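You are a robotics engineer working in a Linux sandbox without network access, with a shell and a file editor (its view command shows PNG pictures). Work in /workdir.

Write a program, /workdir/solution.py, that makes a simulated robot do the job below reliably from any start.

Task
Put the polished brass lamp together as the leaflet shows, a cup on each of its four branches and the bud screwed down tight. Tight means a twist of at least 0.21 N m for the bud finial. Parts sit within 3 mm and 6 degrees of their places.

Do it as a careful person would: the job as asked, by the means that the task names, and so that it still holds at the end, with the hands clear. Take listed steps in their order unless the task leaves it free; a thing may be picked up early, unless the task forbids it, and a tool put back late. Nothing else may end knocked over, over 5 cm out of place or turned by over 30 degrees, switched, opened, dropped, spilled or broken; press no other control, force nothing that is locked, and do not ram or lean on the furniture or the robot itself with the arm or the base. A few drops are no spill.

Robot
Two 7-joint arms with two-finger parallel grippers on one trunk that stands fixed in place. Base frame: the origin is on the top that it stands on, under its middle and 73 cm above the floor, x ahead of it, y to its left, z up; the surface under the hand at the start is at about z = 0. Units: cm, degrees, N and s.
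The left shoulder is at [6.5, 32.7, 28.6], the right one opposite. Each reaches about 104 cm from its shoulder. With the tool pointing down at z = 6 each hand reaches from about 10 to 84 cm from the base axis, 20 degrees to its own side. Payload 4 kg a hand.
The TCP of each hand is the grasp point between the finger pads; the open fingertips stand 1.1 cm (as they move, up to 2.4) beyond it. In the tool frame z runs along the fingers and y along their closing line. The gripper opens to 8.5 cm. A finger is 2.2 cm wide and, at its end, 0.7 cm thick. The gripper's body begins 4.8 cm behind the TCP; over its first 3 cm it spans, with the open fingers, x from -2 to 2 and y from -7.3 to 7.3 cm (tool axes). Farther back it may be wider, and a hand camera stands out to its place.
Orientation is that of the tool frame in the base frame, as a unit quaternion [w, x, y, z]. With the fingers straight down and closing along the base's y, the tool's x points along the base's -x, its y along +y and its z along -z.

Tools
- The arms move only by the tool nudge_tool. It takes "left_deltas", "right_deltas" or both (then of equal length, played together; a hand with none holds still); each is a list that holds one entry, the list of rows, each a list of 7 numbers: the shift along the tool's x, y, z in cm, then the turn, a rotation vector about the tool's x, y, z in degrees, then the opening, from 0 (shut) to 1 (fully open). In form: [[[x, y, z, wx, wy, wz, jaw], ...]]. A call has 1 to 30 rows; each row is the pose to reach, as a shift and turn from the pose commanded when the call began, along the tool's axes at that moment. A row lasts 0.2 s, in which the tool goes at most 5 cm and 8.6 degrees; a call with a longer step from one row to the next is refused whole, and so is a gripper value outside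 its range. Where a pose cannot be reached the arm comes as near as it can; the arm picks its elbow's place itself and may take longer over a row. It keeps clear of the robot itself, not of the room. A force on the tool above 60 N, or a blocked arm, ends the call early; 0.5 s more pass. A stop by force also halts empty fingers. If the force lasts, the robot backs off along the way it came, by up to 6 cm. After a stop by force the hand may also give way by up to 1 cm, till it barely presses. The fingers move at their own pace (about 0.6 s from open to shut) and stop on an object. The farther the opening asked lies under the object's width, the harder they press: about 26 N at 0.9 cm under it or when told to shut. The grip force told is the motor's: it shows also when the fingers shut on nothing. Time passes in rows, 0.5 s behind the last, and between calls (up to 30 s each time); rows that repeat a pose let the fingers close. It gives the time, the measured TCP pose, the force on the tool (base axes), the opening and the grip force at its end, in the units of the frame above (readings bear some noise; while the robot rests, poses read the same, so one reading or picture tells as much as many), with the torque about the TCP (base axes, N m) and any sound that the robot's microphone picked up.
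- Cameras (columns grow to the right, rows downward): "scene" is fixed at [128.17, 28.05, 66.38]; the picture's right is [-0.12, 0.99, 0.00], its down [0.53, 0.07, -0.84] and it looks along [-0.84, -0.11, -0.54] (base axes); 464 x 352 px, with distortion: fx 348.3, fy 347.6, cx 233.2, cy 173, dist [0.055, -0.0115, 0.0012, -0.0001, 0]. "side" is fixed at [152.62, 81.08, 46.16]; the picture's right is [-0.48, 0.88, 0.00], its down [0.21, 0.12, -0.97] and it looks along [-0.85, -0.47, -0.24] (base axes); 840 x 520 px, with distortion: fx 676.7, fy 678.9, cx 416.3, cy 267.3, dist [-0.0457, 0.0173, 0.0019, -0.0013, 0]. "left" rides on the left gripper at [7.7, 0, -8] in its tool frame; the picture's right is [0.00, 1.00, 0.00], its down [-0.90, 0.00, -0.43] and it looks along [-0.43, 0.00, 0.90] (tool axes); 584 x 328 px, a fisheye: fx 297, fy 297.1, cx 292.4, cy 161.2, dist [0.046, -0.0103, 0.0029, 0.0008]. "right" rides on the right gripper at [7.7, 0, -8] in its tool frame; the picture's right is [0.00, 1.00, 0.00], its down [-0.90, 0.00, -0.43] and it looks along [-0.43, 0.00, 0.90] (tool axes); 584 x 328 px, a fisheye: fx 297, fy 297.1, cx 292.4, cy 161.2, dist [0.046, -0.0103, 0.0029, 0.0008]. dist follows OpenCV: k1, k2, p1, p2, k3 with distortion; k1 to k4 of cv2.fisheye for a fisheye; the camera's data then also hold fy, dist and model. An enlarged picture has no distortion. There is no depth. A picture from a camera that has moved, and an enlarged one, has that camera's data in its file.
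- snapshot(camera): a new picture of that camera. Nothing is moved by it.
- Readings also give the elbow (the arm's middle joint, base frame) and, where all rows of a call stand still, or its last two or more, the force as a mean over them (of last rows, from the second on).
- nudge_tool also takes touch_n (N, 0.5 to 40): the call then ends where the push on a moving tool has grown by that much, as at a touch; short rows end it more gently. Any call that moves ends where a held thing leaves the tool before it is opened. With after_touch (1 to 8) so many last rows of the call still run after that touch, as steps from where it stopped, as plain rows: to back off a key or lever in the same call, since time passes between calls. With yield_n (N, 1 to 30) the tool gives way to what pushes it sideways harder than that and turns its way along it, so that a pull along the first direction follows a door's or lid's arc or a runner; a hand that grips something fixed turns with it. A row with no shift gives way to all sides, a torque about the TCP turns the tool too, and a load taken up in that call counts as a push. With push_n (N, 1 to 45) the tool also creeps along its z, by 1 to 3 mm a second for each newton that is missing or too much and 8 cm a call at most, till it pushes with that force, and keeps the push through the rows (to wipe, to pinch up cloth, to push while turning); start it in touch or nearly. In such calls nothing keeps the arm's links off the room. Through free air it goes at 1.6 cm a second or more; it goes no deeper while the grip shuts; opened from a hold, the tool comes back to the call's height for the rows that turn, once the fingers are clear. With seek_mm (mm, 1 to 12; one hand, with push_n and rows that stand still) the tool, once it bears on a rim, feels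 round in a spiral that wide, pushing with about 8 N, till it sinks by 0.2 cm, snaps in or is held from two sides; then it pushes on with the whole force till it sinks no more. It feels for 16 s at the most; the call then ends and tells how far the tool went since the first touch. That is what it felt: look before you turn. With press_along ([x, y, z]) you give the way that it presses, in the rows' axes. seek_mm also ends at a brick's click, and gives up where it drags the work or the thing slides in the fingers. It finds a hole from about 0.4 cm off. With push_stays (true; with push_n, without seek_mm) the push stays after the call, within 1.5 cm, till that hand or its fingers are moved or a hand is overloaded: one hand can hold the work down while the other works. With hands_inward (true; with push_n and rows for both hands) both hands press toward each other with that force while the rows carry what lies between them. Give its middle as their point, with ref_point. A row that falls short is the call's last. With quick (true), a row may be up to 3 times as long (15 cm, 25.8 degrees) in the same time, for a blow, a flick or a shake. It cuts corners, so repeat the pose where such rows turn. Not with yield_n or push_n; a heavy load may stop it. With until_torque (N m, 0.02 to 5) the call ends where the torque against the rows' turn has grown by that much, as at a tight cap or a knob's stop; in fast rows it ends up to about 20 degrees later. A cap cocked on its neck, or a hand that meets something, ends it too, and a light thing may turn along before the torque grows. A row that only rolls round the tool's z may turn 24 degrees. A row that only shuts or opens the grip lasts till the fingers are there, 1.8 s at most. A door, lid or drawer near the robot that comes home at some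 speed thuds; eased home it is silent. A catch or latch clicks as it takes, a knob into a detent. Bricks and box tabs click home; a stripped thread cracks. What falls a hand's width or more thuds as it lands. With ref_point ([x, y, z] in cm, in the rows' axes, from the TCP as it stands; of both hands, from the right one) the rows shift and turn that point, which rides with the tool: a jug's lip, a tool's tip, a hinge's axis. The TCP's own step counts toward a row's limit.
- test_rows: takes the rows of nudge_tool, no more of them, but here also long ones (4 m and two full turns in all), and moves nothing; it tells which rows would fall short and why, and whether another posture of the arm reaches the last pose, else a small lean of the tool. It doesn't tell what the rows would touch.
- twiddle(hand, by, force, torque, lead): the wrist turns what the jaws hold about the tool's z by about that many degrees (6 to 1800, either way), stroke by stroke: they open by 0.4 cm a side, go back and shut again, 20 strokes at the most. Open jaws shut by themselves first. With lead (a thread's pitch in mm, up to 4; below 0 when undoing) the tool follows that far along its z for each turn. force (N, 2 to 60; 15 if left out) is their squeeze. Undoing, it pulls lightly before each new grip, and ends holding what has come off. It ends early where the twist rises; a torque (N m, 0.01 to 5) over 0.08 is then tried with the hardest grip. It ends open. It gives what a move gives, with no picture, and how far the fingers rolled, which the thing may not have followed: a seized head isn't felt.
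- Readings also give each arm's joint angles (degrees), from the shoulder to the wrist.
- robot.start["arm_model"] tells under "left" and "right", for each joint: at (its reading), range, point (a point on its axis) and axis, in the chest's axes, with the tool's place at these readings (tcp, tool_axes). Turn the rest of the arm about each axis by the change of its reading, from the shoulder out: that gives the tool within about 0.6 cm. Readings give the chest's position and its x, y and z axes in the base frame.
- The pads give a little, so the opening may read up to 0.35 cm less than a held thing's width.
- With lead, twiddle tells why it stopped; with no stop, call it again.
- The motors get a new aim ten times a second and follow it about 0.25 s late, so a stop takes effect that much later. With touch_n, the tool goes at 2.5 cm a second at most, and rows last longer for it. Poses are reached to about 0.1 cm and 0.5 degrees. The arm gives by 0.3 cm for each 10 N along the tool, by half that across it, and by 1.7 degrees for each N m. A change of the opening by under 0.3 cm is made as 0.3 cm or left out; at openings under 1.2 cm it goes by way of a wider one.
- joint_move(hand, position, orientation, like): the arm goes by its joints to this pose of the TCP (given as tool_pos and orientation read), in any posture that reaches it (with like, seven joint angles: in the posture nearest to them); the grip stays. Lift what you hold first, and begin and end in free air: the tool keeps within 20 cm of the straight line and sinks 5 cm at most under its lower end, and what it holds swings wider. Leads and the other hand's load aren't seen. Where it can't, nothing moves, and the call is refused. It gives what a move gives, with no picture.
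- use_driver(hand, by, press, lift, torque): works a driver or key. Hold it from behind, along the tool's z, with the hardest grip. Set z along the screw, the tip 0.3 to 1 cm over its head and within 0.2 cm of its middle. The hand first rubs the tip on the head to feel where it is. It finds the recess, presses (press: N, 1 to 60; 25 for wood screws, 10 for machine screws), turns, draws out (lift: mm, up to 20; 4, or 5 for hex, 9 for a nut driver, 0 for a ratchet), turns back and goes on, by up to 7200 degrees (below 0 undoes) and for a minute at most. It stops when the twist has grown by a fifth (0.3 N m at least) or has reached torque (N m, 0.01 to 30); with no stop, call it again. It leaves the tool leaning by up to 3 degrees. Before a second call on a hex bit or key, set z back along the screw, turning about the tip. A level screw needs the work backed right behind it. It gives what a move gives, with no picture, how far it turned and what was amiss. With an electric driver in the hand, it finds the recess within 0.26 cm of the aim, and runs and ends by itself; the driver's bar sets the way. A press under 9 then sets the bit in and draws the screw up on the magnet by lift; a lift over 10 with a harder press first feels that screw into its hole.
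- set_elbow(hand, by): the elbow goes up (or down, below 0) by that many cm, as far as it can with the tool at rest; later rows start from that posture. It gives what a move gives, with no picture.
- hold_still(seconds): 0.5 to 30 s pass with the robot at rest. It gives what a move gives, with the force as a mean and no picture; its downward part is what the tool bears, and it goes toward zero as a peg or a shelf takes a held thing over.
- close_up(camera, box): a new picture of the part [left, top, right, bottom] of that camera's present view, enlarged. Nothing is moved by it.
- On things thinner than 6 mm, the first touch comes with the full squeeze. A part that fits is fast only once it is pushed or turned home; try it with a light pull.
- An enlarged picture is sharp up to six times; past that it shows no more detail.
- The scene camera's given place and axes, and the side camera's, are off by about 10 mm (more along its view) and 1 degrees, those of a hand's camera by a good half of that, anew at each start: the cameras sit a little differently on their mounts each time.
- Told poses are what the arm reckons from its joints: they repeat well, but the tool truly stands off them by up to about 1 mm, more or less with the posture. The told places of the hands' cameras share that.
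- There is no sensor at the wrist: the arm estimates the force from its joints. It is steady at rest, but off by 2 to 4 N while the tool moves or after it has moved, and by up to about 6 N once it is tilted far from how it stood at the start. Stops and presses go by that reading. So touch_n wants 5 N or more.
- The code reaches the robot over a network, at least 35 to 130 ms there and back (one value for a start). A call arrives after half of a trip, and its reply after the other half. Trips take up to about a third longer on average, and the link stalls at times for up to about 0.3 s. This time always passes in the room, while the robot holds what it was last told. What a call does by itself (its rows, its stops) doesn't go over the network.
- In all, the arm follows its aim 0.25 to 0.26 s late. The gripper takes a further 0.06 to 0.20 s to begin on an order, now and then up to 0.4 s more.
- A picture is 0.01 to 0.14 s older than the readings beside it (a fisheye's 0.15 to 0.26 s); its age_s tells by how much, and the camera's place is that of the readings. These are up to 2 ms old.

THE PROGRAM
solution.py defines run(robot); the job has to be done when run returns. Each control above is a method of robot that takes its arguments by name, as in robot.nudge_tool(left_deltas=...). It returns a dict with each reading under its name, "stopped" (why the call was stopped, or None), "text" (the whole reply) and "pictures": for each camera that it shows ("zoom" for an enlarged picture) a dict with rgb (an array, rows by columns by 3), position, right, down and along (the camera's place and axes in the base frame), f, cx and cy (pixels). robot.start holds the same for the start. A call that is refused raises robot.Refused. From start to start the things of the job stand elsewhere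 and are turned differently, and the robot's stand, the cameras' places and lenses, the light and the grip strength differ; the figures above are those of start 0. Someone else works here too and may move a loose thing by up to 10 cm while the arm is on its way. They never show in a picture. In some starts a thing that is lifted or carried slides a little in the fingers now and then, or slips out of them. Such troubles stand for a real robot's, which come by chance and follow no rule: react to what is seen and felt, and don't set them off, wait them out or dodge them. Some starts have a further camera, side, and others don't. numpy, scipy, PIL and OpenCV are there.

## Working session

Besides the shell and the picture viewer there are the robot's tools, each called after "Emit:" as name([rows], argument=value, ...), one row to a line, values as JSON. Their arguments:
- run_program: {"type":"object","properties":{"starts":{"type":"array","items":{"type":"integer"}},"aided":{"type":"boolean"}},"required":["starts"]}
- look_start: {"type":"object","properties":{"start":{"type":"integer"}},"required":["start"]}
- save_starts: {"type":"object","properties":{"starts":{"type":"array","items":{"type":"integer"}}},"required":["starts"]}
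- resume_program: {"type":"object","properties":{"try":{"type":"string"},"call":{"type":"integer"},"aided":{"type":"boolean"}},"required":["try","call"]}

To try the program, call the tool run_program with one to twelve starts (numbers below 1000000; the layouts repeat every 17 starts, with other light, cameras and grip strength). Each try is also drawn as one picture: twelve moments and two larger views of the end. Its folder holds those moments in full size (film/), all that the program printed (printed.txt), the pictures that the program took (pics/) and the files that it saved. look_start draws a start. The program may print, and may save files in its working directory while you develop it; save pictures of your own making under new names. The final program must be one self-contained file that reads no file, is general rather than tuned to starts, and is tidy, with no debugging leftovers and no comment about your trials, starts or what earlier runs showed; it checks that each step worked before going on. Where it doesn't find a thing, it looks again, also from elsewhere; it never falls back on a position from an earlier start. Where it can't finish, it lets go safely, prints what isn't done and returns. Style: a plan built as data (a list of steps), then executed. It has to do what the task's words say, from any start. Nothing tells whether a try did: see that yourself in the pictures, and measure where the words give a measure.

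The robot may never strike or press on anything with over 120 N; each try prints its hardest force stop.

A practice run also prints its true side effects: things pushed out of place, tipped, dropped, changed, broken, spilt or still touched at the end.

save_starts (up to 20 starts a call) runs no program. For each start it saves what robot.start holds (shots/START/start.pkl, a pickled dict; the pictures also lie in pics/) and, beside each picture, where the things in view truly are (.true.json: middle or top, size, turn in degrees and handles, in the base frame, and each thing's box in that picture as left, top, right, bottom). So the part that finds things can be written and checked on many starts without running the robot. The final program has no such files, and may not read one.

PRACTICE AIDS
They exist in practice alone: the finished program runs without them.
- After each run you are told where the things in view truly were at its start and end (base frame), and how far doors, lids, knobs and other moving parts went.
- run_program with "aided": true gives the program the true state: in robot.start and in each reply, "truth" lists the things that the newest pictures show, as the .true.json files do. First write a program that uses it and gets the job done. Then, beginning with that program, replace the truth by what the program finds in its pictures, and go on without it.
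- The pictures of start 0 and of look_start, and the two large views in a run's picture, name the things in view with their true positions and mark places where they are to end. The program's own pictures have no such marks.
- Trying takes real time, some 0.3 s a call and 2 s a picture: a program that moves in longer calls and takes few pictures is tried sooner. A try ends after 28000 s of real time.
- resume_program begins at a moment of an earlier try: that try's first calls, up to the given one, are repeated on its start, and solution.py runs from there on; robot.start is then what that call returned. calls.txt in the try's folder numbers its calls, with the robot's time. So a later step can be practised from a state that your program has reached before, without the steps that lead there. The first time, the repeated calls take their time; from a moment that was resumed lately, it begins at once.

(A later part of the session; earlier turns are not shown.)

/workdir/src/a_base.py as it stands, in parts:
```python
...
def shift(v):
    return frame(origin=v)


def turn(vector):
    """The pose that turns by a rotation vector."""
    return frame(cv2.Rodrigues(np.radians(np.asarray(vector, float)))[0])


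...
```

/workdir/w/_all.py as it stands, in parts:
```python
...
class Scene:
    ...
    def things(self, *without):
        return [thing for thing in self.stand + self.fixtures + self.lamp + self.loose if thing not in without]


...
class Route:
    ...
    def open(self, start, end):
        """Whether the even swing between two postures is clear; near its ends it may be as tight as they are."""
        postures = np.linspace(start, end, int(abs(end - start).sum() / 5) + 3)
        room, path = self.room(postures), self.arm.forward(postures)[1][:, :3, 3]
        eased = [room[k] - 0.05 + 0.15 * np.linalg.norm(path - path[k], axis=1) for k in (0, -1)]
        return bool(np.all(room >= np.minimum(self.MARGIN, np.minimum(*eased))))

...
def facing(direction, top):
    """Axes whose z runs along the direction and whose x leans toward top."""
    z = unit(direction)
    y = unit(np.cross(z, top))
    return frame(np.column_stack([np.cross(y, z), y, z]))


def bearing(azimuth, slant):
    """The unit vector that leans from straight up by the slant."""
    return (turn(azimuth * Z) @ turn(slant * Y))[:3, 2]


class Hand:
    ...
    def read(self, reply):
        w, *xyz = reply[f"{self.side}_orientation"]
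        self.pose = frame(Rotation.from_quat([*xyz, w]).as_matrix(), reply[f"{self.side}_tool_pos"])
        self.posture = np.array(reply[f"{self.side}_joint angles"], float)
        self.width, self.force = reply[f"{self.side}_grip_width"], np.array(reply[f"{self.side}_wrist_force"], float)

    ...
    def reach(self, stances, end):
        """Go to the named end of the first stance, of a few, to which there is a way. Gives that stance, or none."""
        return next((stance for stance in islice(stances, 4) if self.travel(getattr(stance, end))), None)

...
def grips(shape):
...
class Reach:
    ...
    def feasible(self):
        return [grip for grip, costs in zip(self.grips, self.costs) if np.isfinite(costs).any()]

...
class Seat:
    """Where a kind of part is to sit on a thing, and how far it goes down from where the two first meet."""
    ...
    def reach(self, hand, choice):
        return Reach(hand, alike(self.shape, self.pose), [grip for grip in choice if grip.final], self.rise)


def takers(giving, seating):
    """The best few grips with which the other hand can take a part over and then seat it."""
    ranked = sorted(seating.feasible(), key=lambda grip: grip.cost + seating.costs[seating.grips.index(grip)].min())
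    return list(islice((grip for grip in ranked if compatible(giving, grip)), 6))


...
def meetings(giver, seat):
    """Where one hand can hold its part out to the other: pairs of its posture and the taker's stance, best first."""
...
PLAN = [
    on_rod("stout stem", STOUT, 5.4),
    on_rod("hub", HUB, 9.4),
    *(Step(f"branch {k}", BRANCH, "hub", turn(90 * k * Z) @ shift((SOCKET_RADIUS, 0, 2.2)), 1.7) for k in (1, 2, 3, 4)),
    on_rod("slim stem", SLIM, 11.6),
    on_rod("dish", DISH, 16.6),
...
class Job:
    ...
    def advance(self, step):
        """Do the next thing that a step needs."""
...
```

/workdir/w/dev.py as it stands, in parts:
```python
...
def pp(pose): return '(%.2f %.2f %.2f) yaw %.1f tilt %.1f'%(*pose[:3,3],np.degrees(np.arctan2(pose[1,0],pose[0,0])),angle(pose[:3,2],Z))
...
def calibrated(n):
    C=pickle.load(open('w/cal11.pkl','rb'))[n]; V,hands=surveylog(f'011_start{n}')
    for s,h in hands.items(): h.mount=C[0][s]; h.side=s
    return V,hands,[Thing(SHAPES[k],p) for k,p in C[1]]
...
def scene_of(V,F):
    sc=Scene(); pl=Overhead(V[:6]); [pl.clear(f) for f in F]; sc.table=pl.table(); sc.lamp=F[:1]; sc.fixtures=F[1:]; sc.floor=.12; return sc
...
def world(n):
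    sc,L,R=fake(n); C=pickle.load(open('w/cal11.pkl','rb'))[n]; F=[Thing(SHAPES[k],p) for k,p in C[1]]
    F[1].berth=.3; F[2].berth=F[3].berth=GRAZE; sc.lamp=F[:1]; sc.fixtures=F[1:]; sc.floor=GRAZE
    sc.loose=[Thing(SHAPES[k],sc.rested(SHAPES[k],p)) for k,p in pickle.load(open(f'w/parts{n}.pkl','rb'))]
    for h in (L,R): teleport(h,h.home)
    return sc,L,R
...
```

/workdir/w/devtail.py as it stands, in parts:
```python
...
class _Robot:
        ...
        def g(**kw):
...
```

```bash
cd /workdir; sed -n '/^calls/,$p' runs/014_start0/trace.txt | cut -c1-260 | tail -50
```

```text
   #121 234s joint l q [51, 22, 0, 99, 41, 77, 30] dq 1  -> [44.34, 16.35, 28.57] F [-0.8, -0.8, -4.1] w 4.28 
   #122 235s joint l q [71, 29, -2, 98, 36, 92, 36] dq 2  -> [32.15, 10.09, 26.55] F [2.0, 0.4, -3.2] w 4.28 
      follow foot [-0.1  -0.15  0.   -0.02  0.03  0.07] support 0.50 (32.21 10.27 0.04) z[0.00 0.00 1.00] x[1.00 0.00 -0.00] v 27
      follow foot [ 0.01  0.03 -0.   -0.    0.   -0.  ] support 0.49 (32.22 10.30 0.04) z[0.00 0.00 1.00] x[1.00 0.00 -0.00] v 28
      measure stout stem [-0.05 -0.    0.02  0.03  0.05 -0.04] support 0.42 (32.34 10.39 23.71) z[0.00 0.00 1.00] x[0.87 -0.50 0.00] v 29
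   #127 238s nudge l [0.43, -0.01, 0.2, -0.04, 0.02, -0.14, 0.0]  -> [32.12, 10.04, 26.09] F [1.3, -0.7, -1.7] w 4.28 
      follow foot [-0.04 -0.04 -0.01  0.01 -0.   -0.  ] support 0.48 (32.18 10.26 0.03) z[0.00 0.00 1.00] x[1.00 0.00 -0.00] v 30
      measure stout stem [ 0.01  0.    0.01  0.04 -0.08 -0.05] support 0.41 (32.26 10.31 23.22) z[-0.00 0.00 1.00] x[0.87 -0.50 0.00] v 31
   #131 240s nudge l [1.19, 0.01, 0.91, -0.04, 0.08, 0.05, 0.0]  -> [32.14, 10.07, 24.63] F [-0.5, -1.5, -1.5] w 4.28 
      follow foot [ 0.01  0.   -0.01  0.01  0.   -0.  ] support 0.43 (32.19 10.26 0.03) z[0.00 0.00 1.00] x[1.00 0.00 -0.00] v 32
      measure stout stem [-0.02 -0.01 -0.02 -0.03  0.25  0.04] support 0.41 (32.27 10.33 21.79) z[0.00 0.00 1.00] x[0.87 -0.50 0.00] v 33
   #135 242s nudge l [0.62, 0.01, 0.53, -0.06, -0.13, -0.11, 0.0]  -> [32.15, 10.04, 23.8] F [1.5, -1.1, 0.6] w 4.28 
   #136 242s nudge l [0.03, 0.02, -0.02, -0.24, -0.31, -0.04, 0.0]  -> [32.09, 10.0, 23.8] F [1.0, -1.3, -0.6] w 4.28 
   #137 243s nudge l [-0.01, -0.02, 0.03, 0.41, 0.11, -0.05, 0.0]  -> [32.08, 10.0, 23.81] F [0.3, -1.0, 0.0] w 4.28 
   #138 244s nudge l [-0.01, -0.02, 0.04, -0.26, 0.26, -0.02, 0.0]  -> [32.15, 10.0, 23.77] F [-1.1, -1.3, -2.1] w 4.28 
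   #139 250s nudge l [7.98, 0.08, 6.55, 0.09, -0.06, 0.11, 0.0] {'touch_n': 6} -> [32.14, 10.05, 13.45] F [-2.5, -1.6, -2.4] w 4.28 
   #140 254s nudge l [4.28, 0.03, 3.53, 0.0, 0.0, 0.0, 0.0] {'touch_n': 6} -> [32.12, 10.07, 8.34] F [1.0, 0.5, -1.7] w 4.28 stopped in row 14 (left hand): the force on the tool changed by as much as was asked; the commanded pose now lies on the row's line, as
      short 0.05
      measure stout stem [ 0.02 -0.02 -0.01 -0.09  0.24  0.11] support 0.39 (32.25 10.30 5.47) z[0.00 0.00 1.00] x[0.87 -0.50 -0.00] v 34
   #143 256s nudge l [0.0, 0.0, 0.0, 0.0, 0.0, 0.0, 0.68]  -> [32.12, 10.07, 8.35] F [0.9, -0.3, 0.3] w 5.75 
   #144 258s nudge l [0.0, 0.0, -8.0, 0.0, 0.0, 0.0, 0.68]  -> [29.01, 4.65, 13.45] F [1.2, -0.6, -0.2] w 5.75 
      follow stout stem [-0.   -0.02 -0.09  0.12  0.09 -0.01] support 0.39 (32.23 10.28 5.37) z[0.00 0.00 1.00] x[0.87 -0.50 -0.00] v 35
   seated [ -0.02  -0.01  -0.06  -0.13   0.19 -29.97]
STEP hub
   take left (46.43 26.71 0.80) z[0.00 -0.00 1.00] x[0.91 0.41 -0.00] lean 40 w 5.8 cost 3.5
   #147 262s nudge l [0.0, 0.0, 0.0, 0.0, 0.0, 0.0, 0.87]  -> [29.04, 4.7, 13.42] F [1.1, -0.6, -0.2] w 7.45 
   #148 264s joint l q [76, 34, -1, 88, 32, 99, 35] dq 1  -> [29.12, 4.7, 27.4] F [-0.5, -0.5, -0.4] w 7.45 
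   #149 270s joint l q [-21, 49, -3, 89, -29, 73, 146] dq 3  -> [48.56, 32.15, 9.66] F [2.3, -1.1, -1.1] w 7.45 
      follow hub [ 0.14 -0.01  0.08 -0.25  0.24  0.62] support 0.74 (46.56 26.76 0.88) z[0.00 0.01 1.00] x[0.91 0.42 -0.00] v 36
   #152 272s nudge l [-0.07, -0.08, 4.94, 0.4, 0.0, -0.48, 0.87]  -> [47.5, 29.21, 5.91] F [1.7, 0.4, -0.3] w 7.45 
      follow hub [ 0.01  0.01  0.1  -0.03  0.02 -0.02] support 0.72 (46.57 26.78 0.90) z[0.00 0.00 1.00] x[0.91 0.41 -0.00] v 37
   #155 274s nudge l [-0.01, -0.0, 0.49, -0.01, 0.0, 0.02, 0.87]  -> [47.32, 28.98, 5.54] F [3.4, 1.8, 0.2] w 7.45 
   #156 277s nudge l [0.0, -0.0, 2.5, 0.0, 0.0, 0.0, 0.87] {'touch_n': 8} -> [46.8, 27.4, 3.55] F [3.3, 1.8, -1.2] w 7.45 
   #157 278s nudge l [-0.01, 0.0, -0.06, 0.03, -0.12, 0.11, 0.87]  -> [46.83, 27.44, 3.57] F [3.3, 1.9, -1.3] w 7.45 
   #158 279s nudge l [0.0, 0.0, 0.0, 0.0, 0.0, 0.0, 0.0]  -> [46.85, 27.44, 3.65] F [3.2, 1.5, -1.4] w 5.8 
   #159 281s nudge l [4.49, -0.01, -5.37, 0.0, 0.0, 0.0, 0.0]  -> [46.87, 27.54, 8.96] F [1.6, 0.4, -2.0] w 0.53 stopped in row 6 (left hand): the held thing left the tool; the commanded pose is now the measured one
Traceback (most recent call last):
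  File "solution.py", line 1824, in run
    if step.name not in job.built: job.advance(step)
                                   ~~~~~~~~~~~^^^^^^
  File "solution.py", line 1767, in advance
    return take(option[1], option[0])
  File "solution.py", line 1630, in take
    measure(hand)
    ~~~~~~~^^^^^^
  File "solution.py", line 1582, in measure
    raise Trouble(f"the {part.shape.name} is not in the fingers")
<run_path>.Trouble: the hub is not in the fingers

real 465.67715072631836 cpu 39.348747099
```

```bash
cd /workdir; for n in 8 6; do sed -n '/^calls/,$p' runs/014_start$n/trace.txt | grep -v '^   #' | cut -c1-130 | grep -v 'follow foot' | sed 's/ z\[.*v / v/' | head -90; grep -c . runs/014_start$n/trace.txt; done | head -150
```

```text
calls 93
STEP stout stem
   take right (40.04 -36.11 0.80) z[-0.00 0.00 1.00] x[1.00 0.00 0.00] lean 50 w 4.25 cost 1.7
      follow stout stem [-0.02 -0.    0.01  0.   -0.14 -0.  ] support 0.43 (40.02 -36.12 0.81) z[-0.00 -0.00 1.00] x[1.00 -0.00 0.
      follow stout stem [ 0.01 -0.02  0.01 -0.02 -0.18 -0.  ] support 0.46 (40.04 -36.13 0.81) z[-0.00 0.00 1.00] x[1.00 -0.00 0.0
      measure stout stem [ 0.07  0.04  0.06 -0.26 -0.76  0.31] support 0.41 (39.95 -36.17 7.77) z[0.01 -0.01 1.00] x[1.00 -0.01 -0
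      measure stout stem [ 0.07  0.02  0.01  0.18  0.75 -0.21] support 0.47 (32.93 -19.73 23.65) z[-0.01 0.00 1.00] x[0.97 0.26 0.
      measure stout stem [-0.03  0.02 -0.03  0.05 -0.11 -0.07] support 0.46 (32.82 -19.77 23.22) z[0.00 0.00 1.00] x[0.97 0.26 -0.
      measure stout stem [-0.01 -0.02  0.   -0.01  0.16  0.02] support 0.48 (32.84 -19.66 21.65) z[-0.00 0.00 1.00] x[0.97 0.26 0.
      short 0.04
      measure stout stem [ 0.09  0.02 -0.12  0.03  0.73 -0.04] support 0.44 (32.90 -19.77 5.43) z[-0.01 0.01 1.00] x[0.97 0.26 0.0
      follow stout stem [-0.    0.02 -0.04  0.56  0.18  0.01] support 0.43 (32.89 -19.75 5.39) z[-0.00 0.00 1.00] x[0.97 0.26 0.00
   seated [ 0.08 -0.09  0.01 -0.04 -0.11 14.86]
STEP hub
   take right (31.01 -36.05 0.80) z[0.00 -0.00 1.00] x[1.00 -0.01 -0.00] lean 40 w 5.8 cost 3.4
      follow hub [-0.   -0.05 -0.02 -0.1  -0.03  0.52] support 0.60 (31.01 -36.11 0.78) v34
      follow hub [-0.01 -0.01 -0.02 -0.09 -0.04  0.01] support 0.57 (30.99 -36.12 0.78) v35
      measure hub [-0.09  0.06  0.1   0.07  0.06  0.06] support 0.57 (30.92 -36.25 7.83) v3
      measure hub [ 0.06  0.04 -0.02  0.07  0.08 -0.08] support 0.56 (32.88 -19.73 23.69) z[-0.00 -0.00 1.00] x[0.26 -0.97 -0.00] 
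      measure hub [ 0.03  0.01 -0.08 -0.02  0.02  0.01] support 0.59 (32.88 -19.75 23.21) z[-0.00 -0.00 1.00] x[0.26 -0.97 -0.00] 
      measure hub [ 0.01 -0.    0.01 -0.09  0.01 -0.07] support 0.57 (32.85 -19.76 21.66) z[-0.00 -0.00 1.00] x[0.26 -0.97 0.00] v
      short -0.01
      measure hub [-0.02 -0.   -0.03  0.04 -0.25 -0.06] support 0.55 (32.83 -19.70 9.41) z[-0.00 -0.00 1.00] x[0.26 -0.97 -0.00] v
      follow hub [ 0.03  0.05 -0.04 -0.08 -0.03  0.39] support 0.64 (32.88 -19.72 9.37) v4
   seated [  0.04   0.01  -0.01   0.09   0.13 -74.57]
STEP branch 1
   take right (30.61 20.46 2.53) z[0.12 -0.28 0.95] x[0.41 -0.86 -0.31] lean 20 w 0.7 cost 2.6
      follow branch [ 0.17 -0.1   0.14 -0.38  0.17 -0.2 ] support 0.57 (30.60 20.23 2.60) z[0.13 -0.28 0.95] x[0.40 -0.86 -0.31] v
      follow branch [-0.07  0.    0.1   0.09  0.53  0.02] support 0.56 (30.59 20.26 2.65) z[0.13 -0.29 0.95] x[0.40 -0.86 -0.32] v
      measure branch [ 0.01 -0.01  0.01  0.49  1.21  0.51] support 0.60 (30.57 20.25 9.51) z[0.12 -0.27 0.95] x[0.39 -0.87 -0.30] 
      follow hub [ 0.02 -0.01  0.   -0.01 -0.06 -0.  ] support 0.73 (32.98 -19.75 9.38) v5
      measure branch [-0.03  0.03 -0.02 -0.03 -1.05  0.15] support 0.55 (34.65 -19.28 25.52) z[0.02 0.01 1.00] x[0.96 0.26 -0.02] 
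      follow hub [-0.   -0.05  0.01 -0.02 -0.01  0.06] support 0.71 (32.93 -19.76 9.39) v5
      measure branch [-0.03 -0.01 -0.05 -0.28  0.03  0.12] support 0.46 (34.76 -19.29 16.33) z[0.00 0.00 1.00] x[0.96 0.26 -0.00] 
      follow hub [ 0.02  0.02  0.01 -0.01 -0.02 -0.18] support 0.71 (32.96 -19.77 9.39) v5
      measure branch [ 0.03  0.02 -0.05  0.31  0.01 -0.08] support 0.46 (34.78 -19.28 14.77) z[0.00 -0.00 1.00] x[0.96 0.26 -0.00]
      short 0.01
      measure branch [ 0.    0.    0.01 -0.04  0.08  0.06] support 0.45 (34.85 -19.25 11.59) z[0.00 -0.00 1.00] x[0.96 0.26 -0.00]
      follow branch [ 0.02 -0.01  0.1  -0.56  0.78 -0.21] support 0.41 (34.86 -19.25 11.68) z[0.01 0.01 1.00] x[0.97 0.26 -0.01] v
   seated [ 0.07  0.01  0.09 -0.47  0.8  -0.3 ]
STEP branch 2
   take right (24.68 0.73 2.51) z[-0.02 0.01 1.00] x[-0.99 0.13 -0.02] lean 20 w 0.7 cost 2.3
      follow branch [ 0.02  0.    0.09 -0.37 -0.63 -0.43] support 0.56 (24.66 0.73 2.60) v
      follow branch [-0.01  0.06  0.1   0.79  0.15  0.04] support 0.52 (24.66 0.68 2.61) v
      measure branch [ 0.06  0.09 -0.02  1.29  0.09  0.14] support 0.53 (24.61 0.66 9.57) z[-0.02 -0.00 1.00] x[-0.99 0.14 -0.01] 
      follow hub [ 0.03 -0.02 -0.    0.01 -0.01 -0.2 ] support 0.55 (32.96 -19.74 9.40) v6
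      measure branch [ 0.09 -0.06  0.02 -0.67 -1.6  -0.52] support 0.48 (32.49 -18.01 25.36) z[0.02 -0.02 1.00] x[-0.27 0.96 0.03]
      follow hub [ 0.01 -0.07  0.01  0.01  0.    0.05] support 0.50 (32.90 -19.77 9.40) v
      measure branch [ 0.09 -0.01  0.   -0.35 -0.2  -0.23] support 0.43 (32.45 -17.94 16.31) z[0.01 0.00 1.00] x[-0.27 0.96 0.00] 
      follow hub [ 0.01  0.01  0.01 -0.03 -0.   -0.  ] support 0.49 (32.91 -19.77 9.41) v6
      measure branch [-0.04 -0.03 -0.01 -0.09 -0.11  0.08] support 0.45 (32.40 -17.83 14.76) z[-0.00 -0.00 1.00] x[-0.26 0.96 0.00
      short 0.60
      measure branch [ 0.05 -0.07 -0.06 -0.57 -0.1  -0.33] support 0.48 (32.42 -17.88 12.28) z[0.01 0.00 1.00] x[-0.26 0.96 0.00] 
      follow branch [ 0.03  0.06  0.06  0.2   1.15 -0.32] support 0.52 (32.43 -17.92 12.35) z[0.01 0.02 1.00] x[-0.26 0.97 -0.02] 
   seated [ 0.02 -0.02  0.74  0.9   1.14 -0.22]
STEP slim stem
   take left (23.64 -37.40 0.80) z[-0.00 0.00 1.00] x[1.00 -0.00 0.00] lean 15 w 2.6 cost 1.7
      follow slim stem [-0.05  0.15 -0.    0.21 -0.   -0.  ] support 0.69 (23.59 -37.24 0.80) z[-0.00 -0.00 1.00] x[1.00 -0.00 0.0
      follow slim stem [-0.    0.01 -0.02  0.17 -0.03  0.  ] support 0.68 (23.59 -37.25 0.78) z[-0.00 -0.00 1.00] x[1.00 -0.00 0.0
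      measure slim stem [0.05 0.02 0.12 0.12 0.07 0.03] support 0.70 (23.59 -37.26 7.69) v
      measure slim stem [ 0.03 -0.04  0.04 -0.05  0.03 -0.01] support 0.58 (33.01 -19.64 23.70) z[-0.00 0.00 1.00] x[0.87 0.50 0.0
      measure slim stem [ 0.02  0.04 -0.03  0.08  0.    0.02] support 0.58 (32.95 -19.60 23.18) z[-0.01 0.00 1.00] x[0.87 0.50 0.0
      measure slim stem [-0.02 -0.02  0.11 -0.02  0.03 -0.  ] support 0.57 (32.96 -19.63 21.65) z[-0.01 0.00 1.00] x[0.87 0.50 0.0
      short -0.07
      measure slim stem [ 0.    0.04 -0.02 -0.11 -0.15 -0.03] support 0.46 (32.88 -19.68 11.54) z[-0.00 -0.00 1.00] x[0.87 0.50 0.
      follow slim stem [ 0.05  0.03  0.01  0.15 -0.17  0.01] support 0.54 (32.91 -19.63 11.54) z[-0.00 -0.01 1.00] x[0.87 0.50 0.0
   seated [ 0.    0.02 -0.05  0.28 -0.26 29.91]
STEP dish
   take right (42.04 -53.69 0.80) z[-0.00 0.00 1.00] x[1.00 0.00 0.00] lean 0 w 2.2 cost 2.6
      follow dish [ 0.   -0.02  0.07 -0.66  0.42 -0.  ] support 0.69 (42.04 -53.71 0.87) v8
      follow dish [-0.01 -0.01  0.09 -0.6   0.33  0.  ] support 0.64 (42.04 -53.71 0.89) v8
      measure dish [-0.    0.05 -0.08 -0.26 -0.27 -0.  ] support 0.54 (42.05 -53.77 7.91) v8
      measure dish [-0.01  0.02  0.03 -0.06 -0.2  -0.  ] support 0.55 (32.91 -19.64 23.67) v
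      measure dish [ 0.01 -0.04 -0.01  0.08 -0.01  0.  ] support 0.54 (32.98 -19.72 23.22) z[-0.00 0.00 1.00] x[0.87 0.50 -0.00] v
      measure dish [ 0.01  0.01 -0.05 -0.05  0.13 -0.  ] support 0.56 (32.93 -19.76 21.70) v
      short 0.12
      measure dish [ 0.03  0.01 -0.03  0.1  -0.3   0.  ] support 0.55 (33.00 -19.74 16.75) z[-0.00 0.01 1.00] x[0.87 0.50 -0.00] v
      follow dish [ 0.03 -0.02 -0.05 -0.07  0.07 -0.  ] support 0.64 (33.03 -19.74 16.72) v9
   seated [ 0.06  0.04  0.11 -0.41  0.12 30.08]
real 918.2698922157288 cpu 54.971995583
247
calls 83
STEP stout stem
   take right (41.69 -19.00 0.80) z[-0.00 0.00 1.00] x[1.00 -0.00 0.00] lean 50 w 4.25 cost 2.4
      follow stout stem [ 0.14  0.04 -0.   -0.21 -0.1   0.  ] support 0.44 (41.83 -18.96 0.80) z[-0.00 0.00 1.00] x[1.00 0.00 0.00
      follow stout stem [ 0.01  0.02  0.01 -0.38 -0.07  0.  ] support 0.46 (41.83 -18.93 0.81) z[-0.00 0.01 1.00] x[1.00 0.00 0.00
      measure stout stem [ 0.03  0.06  0.02  0.05 -0.49 -0.06] support 0.43 (41.90 -18.98 7.75) z[0.00 0.01 1.00] x[1.00 -0.00 -0.
      measure stout stem [-0.05  0.    0.06 -0.04  0.15  0.05] support 0.41 (19.84 4.94 23.65) z[0.00 -0.01 1.00] x[0.26 0.97 0.01
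      measure stout stem [-0.02 -0.03 -0.01 -0.12 -0.22  0.14] support 0.40 (19.79 5.05 23.23) z[-0.01 -0.00 1.00] x[0.25 0.97 0.0
      measure stout stem [ 0.    0.03 -0.01  0.04  0.02 -0.05] support 0.39 (19.81 5.03 21.69) z[-0.00 0.00 1.00] x[0.25 0.97 -0.0
      short -0.00
      measure stout stem [-0.03  0.01 -0.02 -0.1   0.58  0.11] support 0.38 (19.78 5.07 5.43) z[0.00 -0.00 1.00] x[0.25 0.97 0.00]
      follow stout stem [-0.   -0.02 -0.02 -0.85  0.34 -0.04] support 0.40 (19.79 5.07 5.41) z[-0.00 -0.00 1.00] x[0.25 0.97 0.00]
   seated [ 0.01  0.01  0.01 -0.07 -0.13 75.21]
STEP hub
   take right (28.39 -16.96 0.80) z[-0.00 -0.00 1.00] x[0.47 0.88 0.00] lean 40 w 5.8 cost 3.4
      follow hub [ 0.01 -0.04  0.02  0.24  0.29  0.1 ] support 0.66 (28.44 -16.97 0.82) v32
      follow hub [-0.05  0.1  -0.03  0.34  0.46  0.05] support 0.57 (28.34 -16.97 0.77) v33
      measure hub [ 0.01  0.04  0.05 -0.04 -0.51  0.08] support 0.53 (28.38 -17.00 7.74) v34
      measure hub [ 0.18  0.03  0.16  0.07 -0.18  1.25] support 0.53 (19.76 5.06 23.48) v37
      measure hub [-0.    0.    0.04  0.39  0.09  0.46] support 0.55 (19.83 4.85 23.23) v39
      measure hub [-0.02 -0.   -0.05  0.18  0.04  0.29] support 0.54 (19.81 4.87 21.76) v41
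      short 0.01
      measure hub [ 0.01  0.05  0.01  0.45 -0.46  0.26] support 0.52 (19.71 4.88 9.40) v42
      follow hub [-0.04 -0.09  0.01 -0.37  0.15 -0.51] support 0.65 (19.82 4.86 9.42) v43
   seated [ 0.04 -0.05  0.02  0.03  0.49 58.87]
STEP branch 1
   take right (31.89 40.62 2.53) z[0.16 -0.26 0.95] x[0.48 -0.82 -0.31] lean 35 w 0.7 cost 4.0
      follow branch [ 0.03 -0.1   0.06  0.57  0.16  0.12] support 0.48 (31.83 40.53 2.57) z[0.16 -0.27 0.95] x[0.48 -0.82 -0.31] v
      follow branch [-0.07  0.02  0.07  0.17  0.45 -0.04] support 0.50 (31.82 40.58 2.61) z[0.16 -0.28 0.95] x[0.48 -0.82 -0.32] v
      measure branch [-0.17 -0.   -0.02  0.13  0.08 -0.41] support 0.45 (31.72 40.58 9.66) z[0.15 -0.28 0.95] x[0.49 -0.81 -0.32] 
      follow hub [ 0.    0.04 -0.02 -0.06 -0.18 -0.35] support 0.72 (19.84 5.00 9.40) v48
      measure branch [ 0.18  0.01  0.16  0.94 -4.07  0.95] support 0.59 (18.30 5.71 25.34) z[-0.06 0.04 1.00] x[-0.84 0.53 -0.07] 
      follow hub [ 0.01 -0.03  0.   -0.18 -0.11 -0.16] support 0.62 (19.88 5.00 9.41) v50
      measure branch [-0.03  0.02 -0.07 -0.03  0.06  0.21] support 0.50 (18.26 6.00 16.34) z[0.00 -0.00 1.00] x[-0.85 0.52 0.00] v
      follow hub [-0.02 -0.02 -0.01 -0.13 -0.04  0.17] support 0.66 (19.89 4.97 9.40) v52
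      measure branch [-0.05 -0.01 -0.02 -0.17  0.14 -0.01] support 0.47 (18.29 5.97 14.76) z[0.00 -0.01 1.00] x[-0.85 0.52 0.00] v
      short 0.02
      measure branch [-0.    0.01 -0.02  0.14 -0.16  0.05] support 0.43 (18.16 5.99 11.65) z[-0.00 -0.00 1.00] x[-0.85 0.52 -0.00]
      follow branch [ 0.11 -0.11 -0.05 -0.81  0.9  -1.71] support 0.36 (18.16 6.07 11.60) z[-0.02 -0.00 1.00] x[-0.84 0.55 -0.01] 
   seated [ 0.14 -0.04  0.01 -0.55  0.8  -1.96]
STEP slim stem
   take left (17.55 -17.51 0.80) z[-0.00 -0.00 1.00] x[1.00 -0.00 0.00] lean 0 w 2.6 cost 0.6
      follow slim stem [ 0.02  0.1   0.    0.06  0.18 -0.  ] support 0.68 (17.57 -17.40 0.80) z[0.00 -0.00 1.00] x[1.00 -0.00 -0.0
      follow slim stem [-0.01  0.01  0.06 -0.03  0.1   0.  ] support 0.64 (17.57 -17.40 0.86) z[0.00 0.00 1.00] x[1.00 -0.00 -0.00
      measure slim stem [-0.02  0.02 -0.11 -0.08  0.04  0.  ] support 0.69 (17.64 -17.40 7.90) z[0.00 -0.00 1.00] x[1.00 -0.00 -0.
      measure slim stem [ 0.03  0.01  0.04  0.17 -0.06 -0.  ] support 0.67 (19.81 5.09 23.67) z[0.00 -0.00 1.00] x[0.86 0.50 0.00]
      measure slim stem [-0.    0.03  0.01  0.04  0.    0.  ] support 0.68 (19.84 5.04 23.16) z[0.00 -0.00 1.00] x[0.86 0.50 -0.00
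      measure slim stem [ 0.01 -0.04 -0.07 -0.02 -0.14 -0.  ] support 0.67 (19.80 5.04 21.76) z[0.00 -0.00 1.00] x[0.86 0.50 -0.00
      short -0.01
      measure slim stem [-0.01 -0.02 -0.02  0.07 -0.05 -0.  ] support 0.46 (19.83 4.91 11.64) z[0.00 -0.00 1.00] x[0.86 0.50 -0.00
      follow slim stem [-0.01  0.04  0.01 -0.02  0.18 -0.  ] support 0.47 (19.80 4.94 11.64) z[0.00 0.00 1.00] x[0.86 0.50 -0.00] 
   seated [-0.   -0.04  0.01 -0.02  0.19 30.  ]
STEP dish
   take right (37.14 -36.31 0.80) z[-0.00 0.00 1.00] x[1.00 -0.00 0.00] lean 15 w 2.2 cost 3.4
      follow dish [ 0.15  0.08  0.1  -0.36  0.29 -0.01] support 0.59 (37.30 -36.23 0.90) v6
      follow dish [-0.01 -0.01  0.1  -0.36  0.14  0.  ] support 0.53 (37.30 -36.24 0.90) v6
      measure dish [ 0.05  0.07 -0.04 -0.65 -0.91  0.17] support 0.55 (37.37 -36.27 7.86) v7
      measure dish [ 0.04  0.04  0.    0.27  0.61 -0.07] support 0.36 (19.88 5.07 23.71) v
      measure dish [-0.06 -0.02  0.08 -0.96 -0.44  0.25] support 0.51 (19.75 4.84 23.16) v7
      measure dish [-0.01  0.01 -0.05 -0.17  0.04  0.04] support 0.48 (19.86 4.96 21.77) v7
      short 0.01
      measure dish [ 0.01 -0.   -0.04  0.21 -1.33 -0.05] support 0.41 (19.78 4.89 16.68) v7
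      follow dish [-0.01 -0.15 -0.26  1.22 -2.86  0.92] support 0.41 (19.73 4.76 16.39) v79
   seated [ -0.12  -0.16  -0.23   0.08  -1.93 -14.19]
real 806.1389548778534 cpu 47.017210028
207
```

View /workdir/runs/014_start0/film.png

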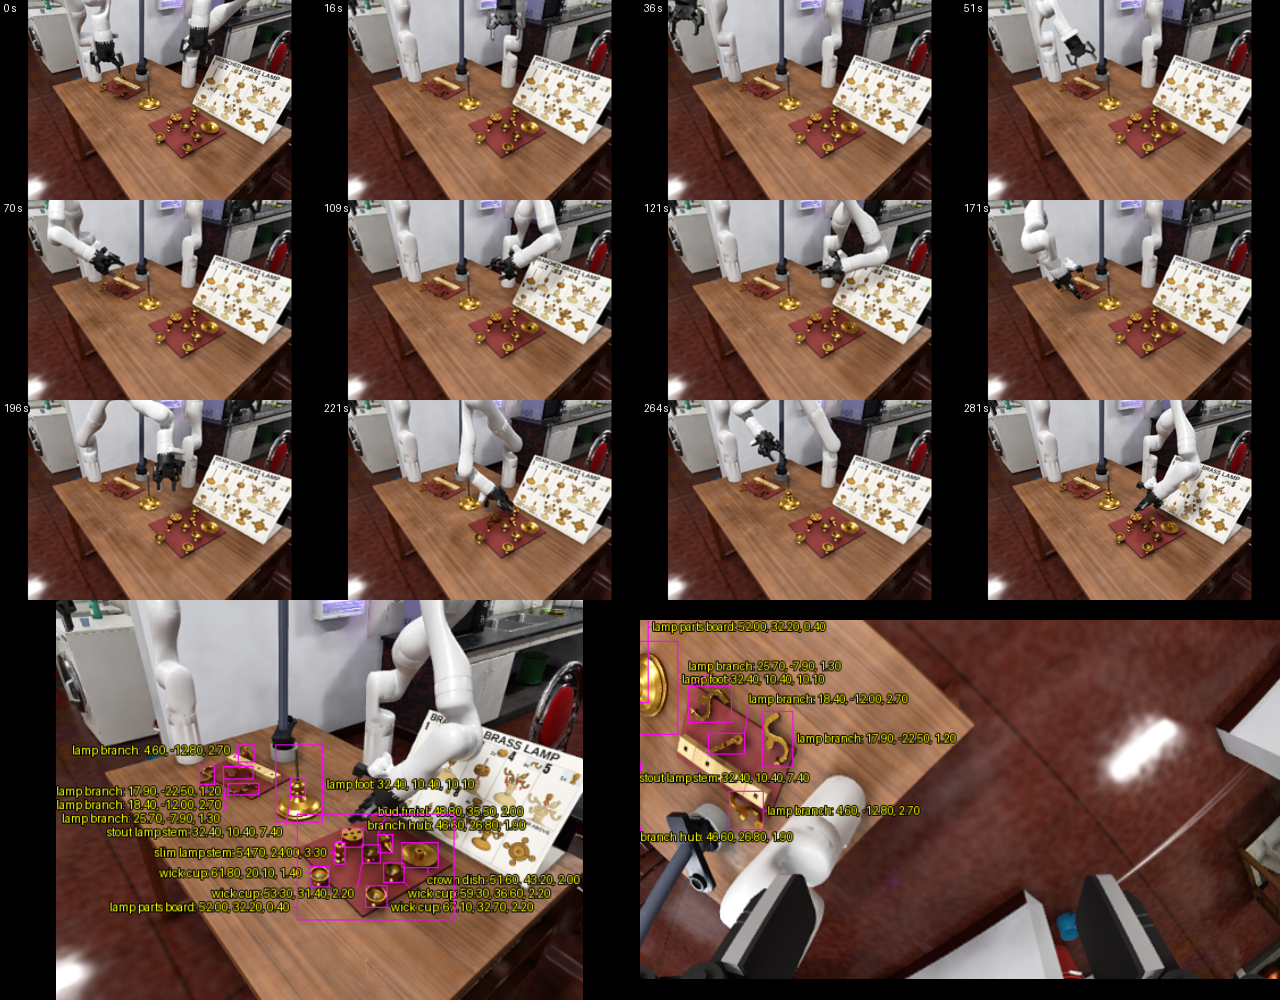

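```bash
cd /workdir; tail -3 runs/014_start8/calls.txt | cut -c1-200; sed -n '/STEP branch 2/,/STEP slim/p' runs/014_start8/trace.txt | grep -A1 touch_n | cut -c1-420 | tail -6
cat > w/t26.py <<'EOF'
exec(open('/workdir/w/t25.py').read().split('for n in map')[0])
n=3
sc,L,R=world(n); V,_,F=calibrated(n); sc.table=scene_of(V,F).table; del V
job=Job.__new__(Job); job.scene=sc; job.hands=(L,R); job.built={'foot':sc.lamp[0]}; job.failed=[]
for step in PLAN[:2]:
    while step.name not in job.built: job.advance(step)
step=PLAN[2]; job.advance(step); giver=L if L.held else R; seat=Seat(step.shape, job.built[step.on], step.at, step.depth)
taker, scene = giver.other, giver.scene
seating = seat.reach(taker, grips(seat.shape)); choice = takers(giver.grip, seating); print(len(seating.feasible()),[(pp(g.tool),g.cost) for g in choice])
tools = np.array([shift(spot) @ facing(-bearing(azimuth, slant), X) @ turn(roll * Z) for spot, azimuth, slant, roll
                      in product([(48, 0, 24), (44, 16, 26), (44, -16, 26), (36, 0, 36)], range(0, 360, 30), (25, 50, 75),
                                 range(0, 360, 30))])
postures, costs = giver.postures(tools, scene.things(giver.held), 3); print(np.isfinite(costs).sum(),(costs<4).sum())
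t=time.time(); M=list(meetings(giver,seat)); print(len(M),time.time()-t)
EOF
OMP_NUM_THREADS=1 python w/t26.py 2>&1 | tail
```

```text
328 467.2 s nudge_tool
329 468.2 s hold_still
330 468.3 s close_up
   #220 337s nudge r [0.0, -0.0, 2.5, 0.0, 0.0, 0.0, 0.27] {'touch_n': 8} -> [21.86, 1.08, 5.44] F [1.1, 1.4, 0.6] w 2.29 
   #221 338s nudge r [0.05, -0.04, 0.02, 0.15, -0.13, -0.07, 0.27]  -> [21.92, 1.16, 5.45] F [1.3, 0.3, 0.4] w 2.29 
--
   #245 358s nudge r [-1.11, -0.01, 2.59, 0.07, -0.3, -0.33, 0.0] {'touch_n': 6} -> [31.67, -15.07, 15.14] F [-0.7, 1.3, 1.5] w 0.81 stopped in row 14 (right hand): the force on the tool changed by as much as was asked; the commanded pose now lies on the row's line, as far along as the tool got
      short 0.60
212 [('(2.73 0.00 2.97) yaw 180.0 tilt 160.0', 1.0), ('(2.73 0.00 2.97) yaw 0.0 tilt 160.0', 1.0), ('(2.47 0.00 3.04) yaw 180.0 tilt 170.0', 1.25), ('(2.47 0.00 3.04) yaw 0.0 tilt 170.0', 1.25), ('(3.50 0.00 2.26) yaw 180.0 tilt 180.0', 1.5), ('(3.50 0.00 2.26) yaw 0.0 tilt 180.0', 1.5)]
0 0
0 0.3670051097869873
```

```bash
cd /workdir; sed -i 's/giver.postures(tools, scene.things(giver.held), 3)/giver.postures(tools, scene.things(giver.held))/' src/j_plan.py
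export OMP_NUM_THREADS=1; (timeout 570 python w/t25.py 0 1 2 3 4 5 2>&1 | tail -12 > /tmp/a.txt) & (timeout 570 python w/t25.py 7 8 9 10 13 14 2>&1 | tail -12 > /tmp/b.txt); wait; cat /tmp/a.txt /tmp/b.txt
```

```text
0 cpu 63 robot 372 | sto l50/4.2(2) | hub l40/5.8(3) | bra l20/0.7(3) | bra l0/0.7(5) | bra l75/1.0(11) r10/0.7(3) | bra l90/4.8(12) r35/0.7(5) | sli l0/2.6(1) | dis l0/2.2(3) | bud l70/2.3(23) r0/3.0(2) | cup l0/4.3(0) | cup l15/4.3(1) | cup l0/4.3(1) | cup l30/4.3(3)
1 cpu 46 robot 441 | sto r50/4.2(2) | hub l40/5.8(3) | bra r0/0.7(6) | bra r87/4.1(11) l0/0.7(4) | bra l113/5.2(14) r20/0.7(3) | bra l90/5.2(14) r10/0.7(3) | sli l0/2.6(1) | dis r15/2.2(3) | bud r45/3.0(23) l0/3.0(3) | cup l15/4.3(1) | cup l0/4.3(1) | cup l15/4.3(1) | cup l90/4.3(5)
2 cpu 49 robot 436 | sto l40/4.2(2) | hub l40/5.8(3) | bra l90/1.0(11) r0/0.7(3) | bra l90/1.0(11) r20/0.7(3) | bra r90/1.0(11) l20/0.7(3) | bra r105/1.8(16) l20/0.7(3) | sli l80/2.6(8) | dis l0/2.2(2) | bud l105/3.0(28) r105/3.0(28) r105/3.0(28) r105/3.0(28) FAILED | cup l0/4.3(1) | cup l15/4.3(1) | cup l0/4.3(1) | cup r30/4.3(4)
3 cpu 53 robot 376 | sto l50/4.2(2) | hub l40/5.8(3) | bra l90/1.0(11) r20/0.7(3) | bra r90/5.2(12) l20/0.7(3) | bra l20/0.7(12) r35/0.7(5) | bra l90/1.0(12) r0/0.7(4) | sli l0/2.6(1) | dis l0/2.2(2) | bud l0/3.0(3) | cup l15/4.3(1) | cup l0/4.3(1) | cup l0/4.3(1) | cup l0/4.3(1)
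4 cpu 43 robot 383 | sto r50/4.2(2) | hub r40/5.8(3) | bra r20/0.7(2) | bra r90/1.0(11) l10/0.7(3) | bra r90/1.0(11) l0/0.7(3) | bra l90/4.8(11) r35/0.7(4) | sli l30/2.6(1) | dis r0/2.2(3) | bud r70/2.3(23) l0/3.0(3) | cup r15/4.3(2) | cup r30/4.3(2) | cup r30/4.3(1) | cup r30/4.3(2)
5 cpu 46 robot 373 | sto r50/4.2(2) | hub r40/5.8(3) | bra r0/0.7(3) | bra r20/0.7(7) | bra l90/4.8(11) r35/0.7(4) | bra r90/1.0(11) l10/0.7(3) | sli l105/2.6(29) r70/2.6(7) | dis r0/2.2(3) | bud TROUBLE no bud can be gripped FAILED | cup l0/4.3(1) | cup l15/4.3(1) | cup r30/4.3(2) | cup l30/4.3(3)
7 cpu 66 robot 467 | sto l50/4.2(1) | hub r40/5.8(3) | bra l20/0.7(2) | bra r90/1.0(11) l20/0.7(3) | bra r90/4.8(12) l50/0.7(5) | bra l90/1.0(14) r20/0.7(3) | sli l0/2.6(1) | dis r0/2.2(3) | bud l45/3.0(19) r0/3.0(3) | cup l0/4.3(1) | cup l0/4.3(1) | cup l0/4.3(1) | cup l15/4.3(2)
8 cpu 21 robot 230 | sto r50/4.2(2) | hub r40/5.8(3) | bra r20/0.7(3) | bra r20/0.7(2) | bra r90/1.0(12) l10/0.7(3) | bra r79/5.2(12) l0/0.7(4) | sli l15/2.6(1) | dis r0/2.2(3) | bud r60/3.0(28) TROUBLE there is no place for the bud FAILED | cup TROUBLE there is no place for the bud FAILED
9 cpu 40 robot 446 | sto l50/4.2(2) | hub r40/5.8(3) | bra l10/0.7(7) | bra r105/1.0(10) l20/0.7(2) | bra l90/4.8(11) r35/0.7(4) | bra r101/5.2(14) l20/0.7(3) | sli l0/2.6(1) | dis r0/2.2(3) | bud l105/3.0(28) l70/2.3(26) l0/3.0(3) | cup l15/4.3(1) | cup l15/4.3(1) | cup l60/4.3(5) | cup l90/4.3(6)
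10 cpu 36 robot 403 | sto r50/4.2(2) | hub r40/5.8(3) | bra l0/0.7(3) | bra r35/0.7(4) | bra r90/1.0(11) l20/0.7(3) | bra r75/1.0(11) l20/0.7(3) | sli r30/2.6(1) | dis r0/2.2(3) | bud r45/3.0(20) l0/3.0(2) | cup r15/4.3(2) | cup r15/4.3(1) | cup r30/4.3(2) | cup l90/4.3(7)
13 cpu 51 robot 443 | sto l40/4.2(2) | hub l50/5.8(4) | bra l90/4.8(11) r35/0.7(6) | bra l101/5.2(12) r10/0.7(4) | bra r101/5.2(13) l10/0.7(3) | bra l67/5.2(15) r10/0.7(3) | sli l0/2.6(1) | dis l0/2.2(3) | bud l105/3.0(28) l105/3.0(28) l105/3.0(28) l105/3.0(28) FAILED | cup l0/4.3(1) | cup l0/4.3(1) | cup l0/4.3(1) | cup l60/4.3(3)
14 cpu 27 robot 152 | sto l50/4.2(2) | hub l40/5.8(4) | bra l90/1.0(12) r10/0.7(3) | bra l90/1.0(11) r20/0.7(3) | bra NOWAY TROUBLE there is no way to the branch FAILED
```

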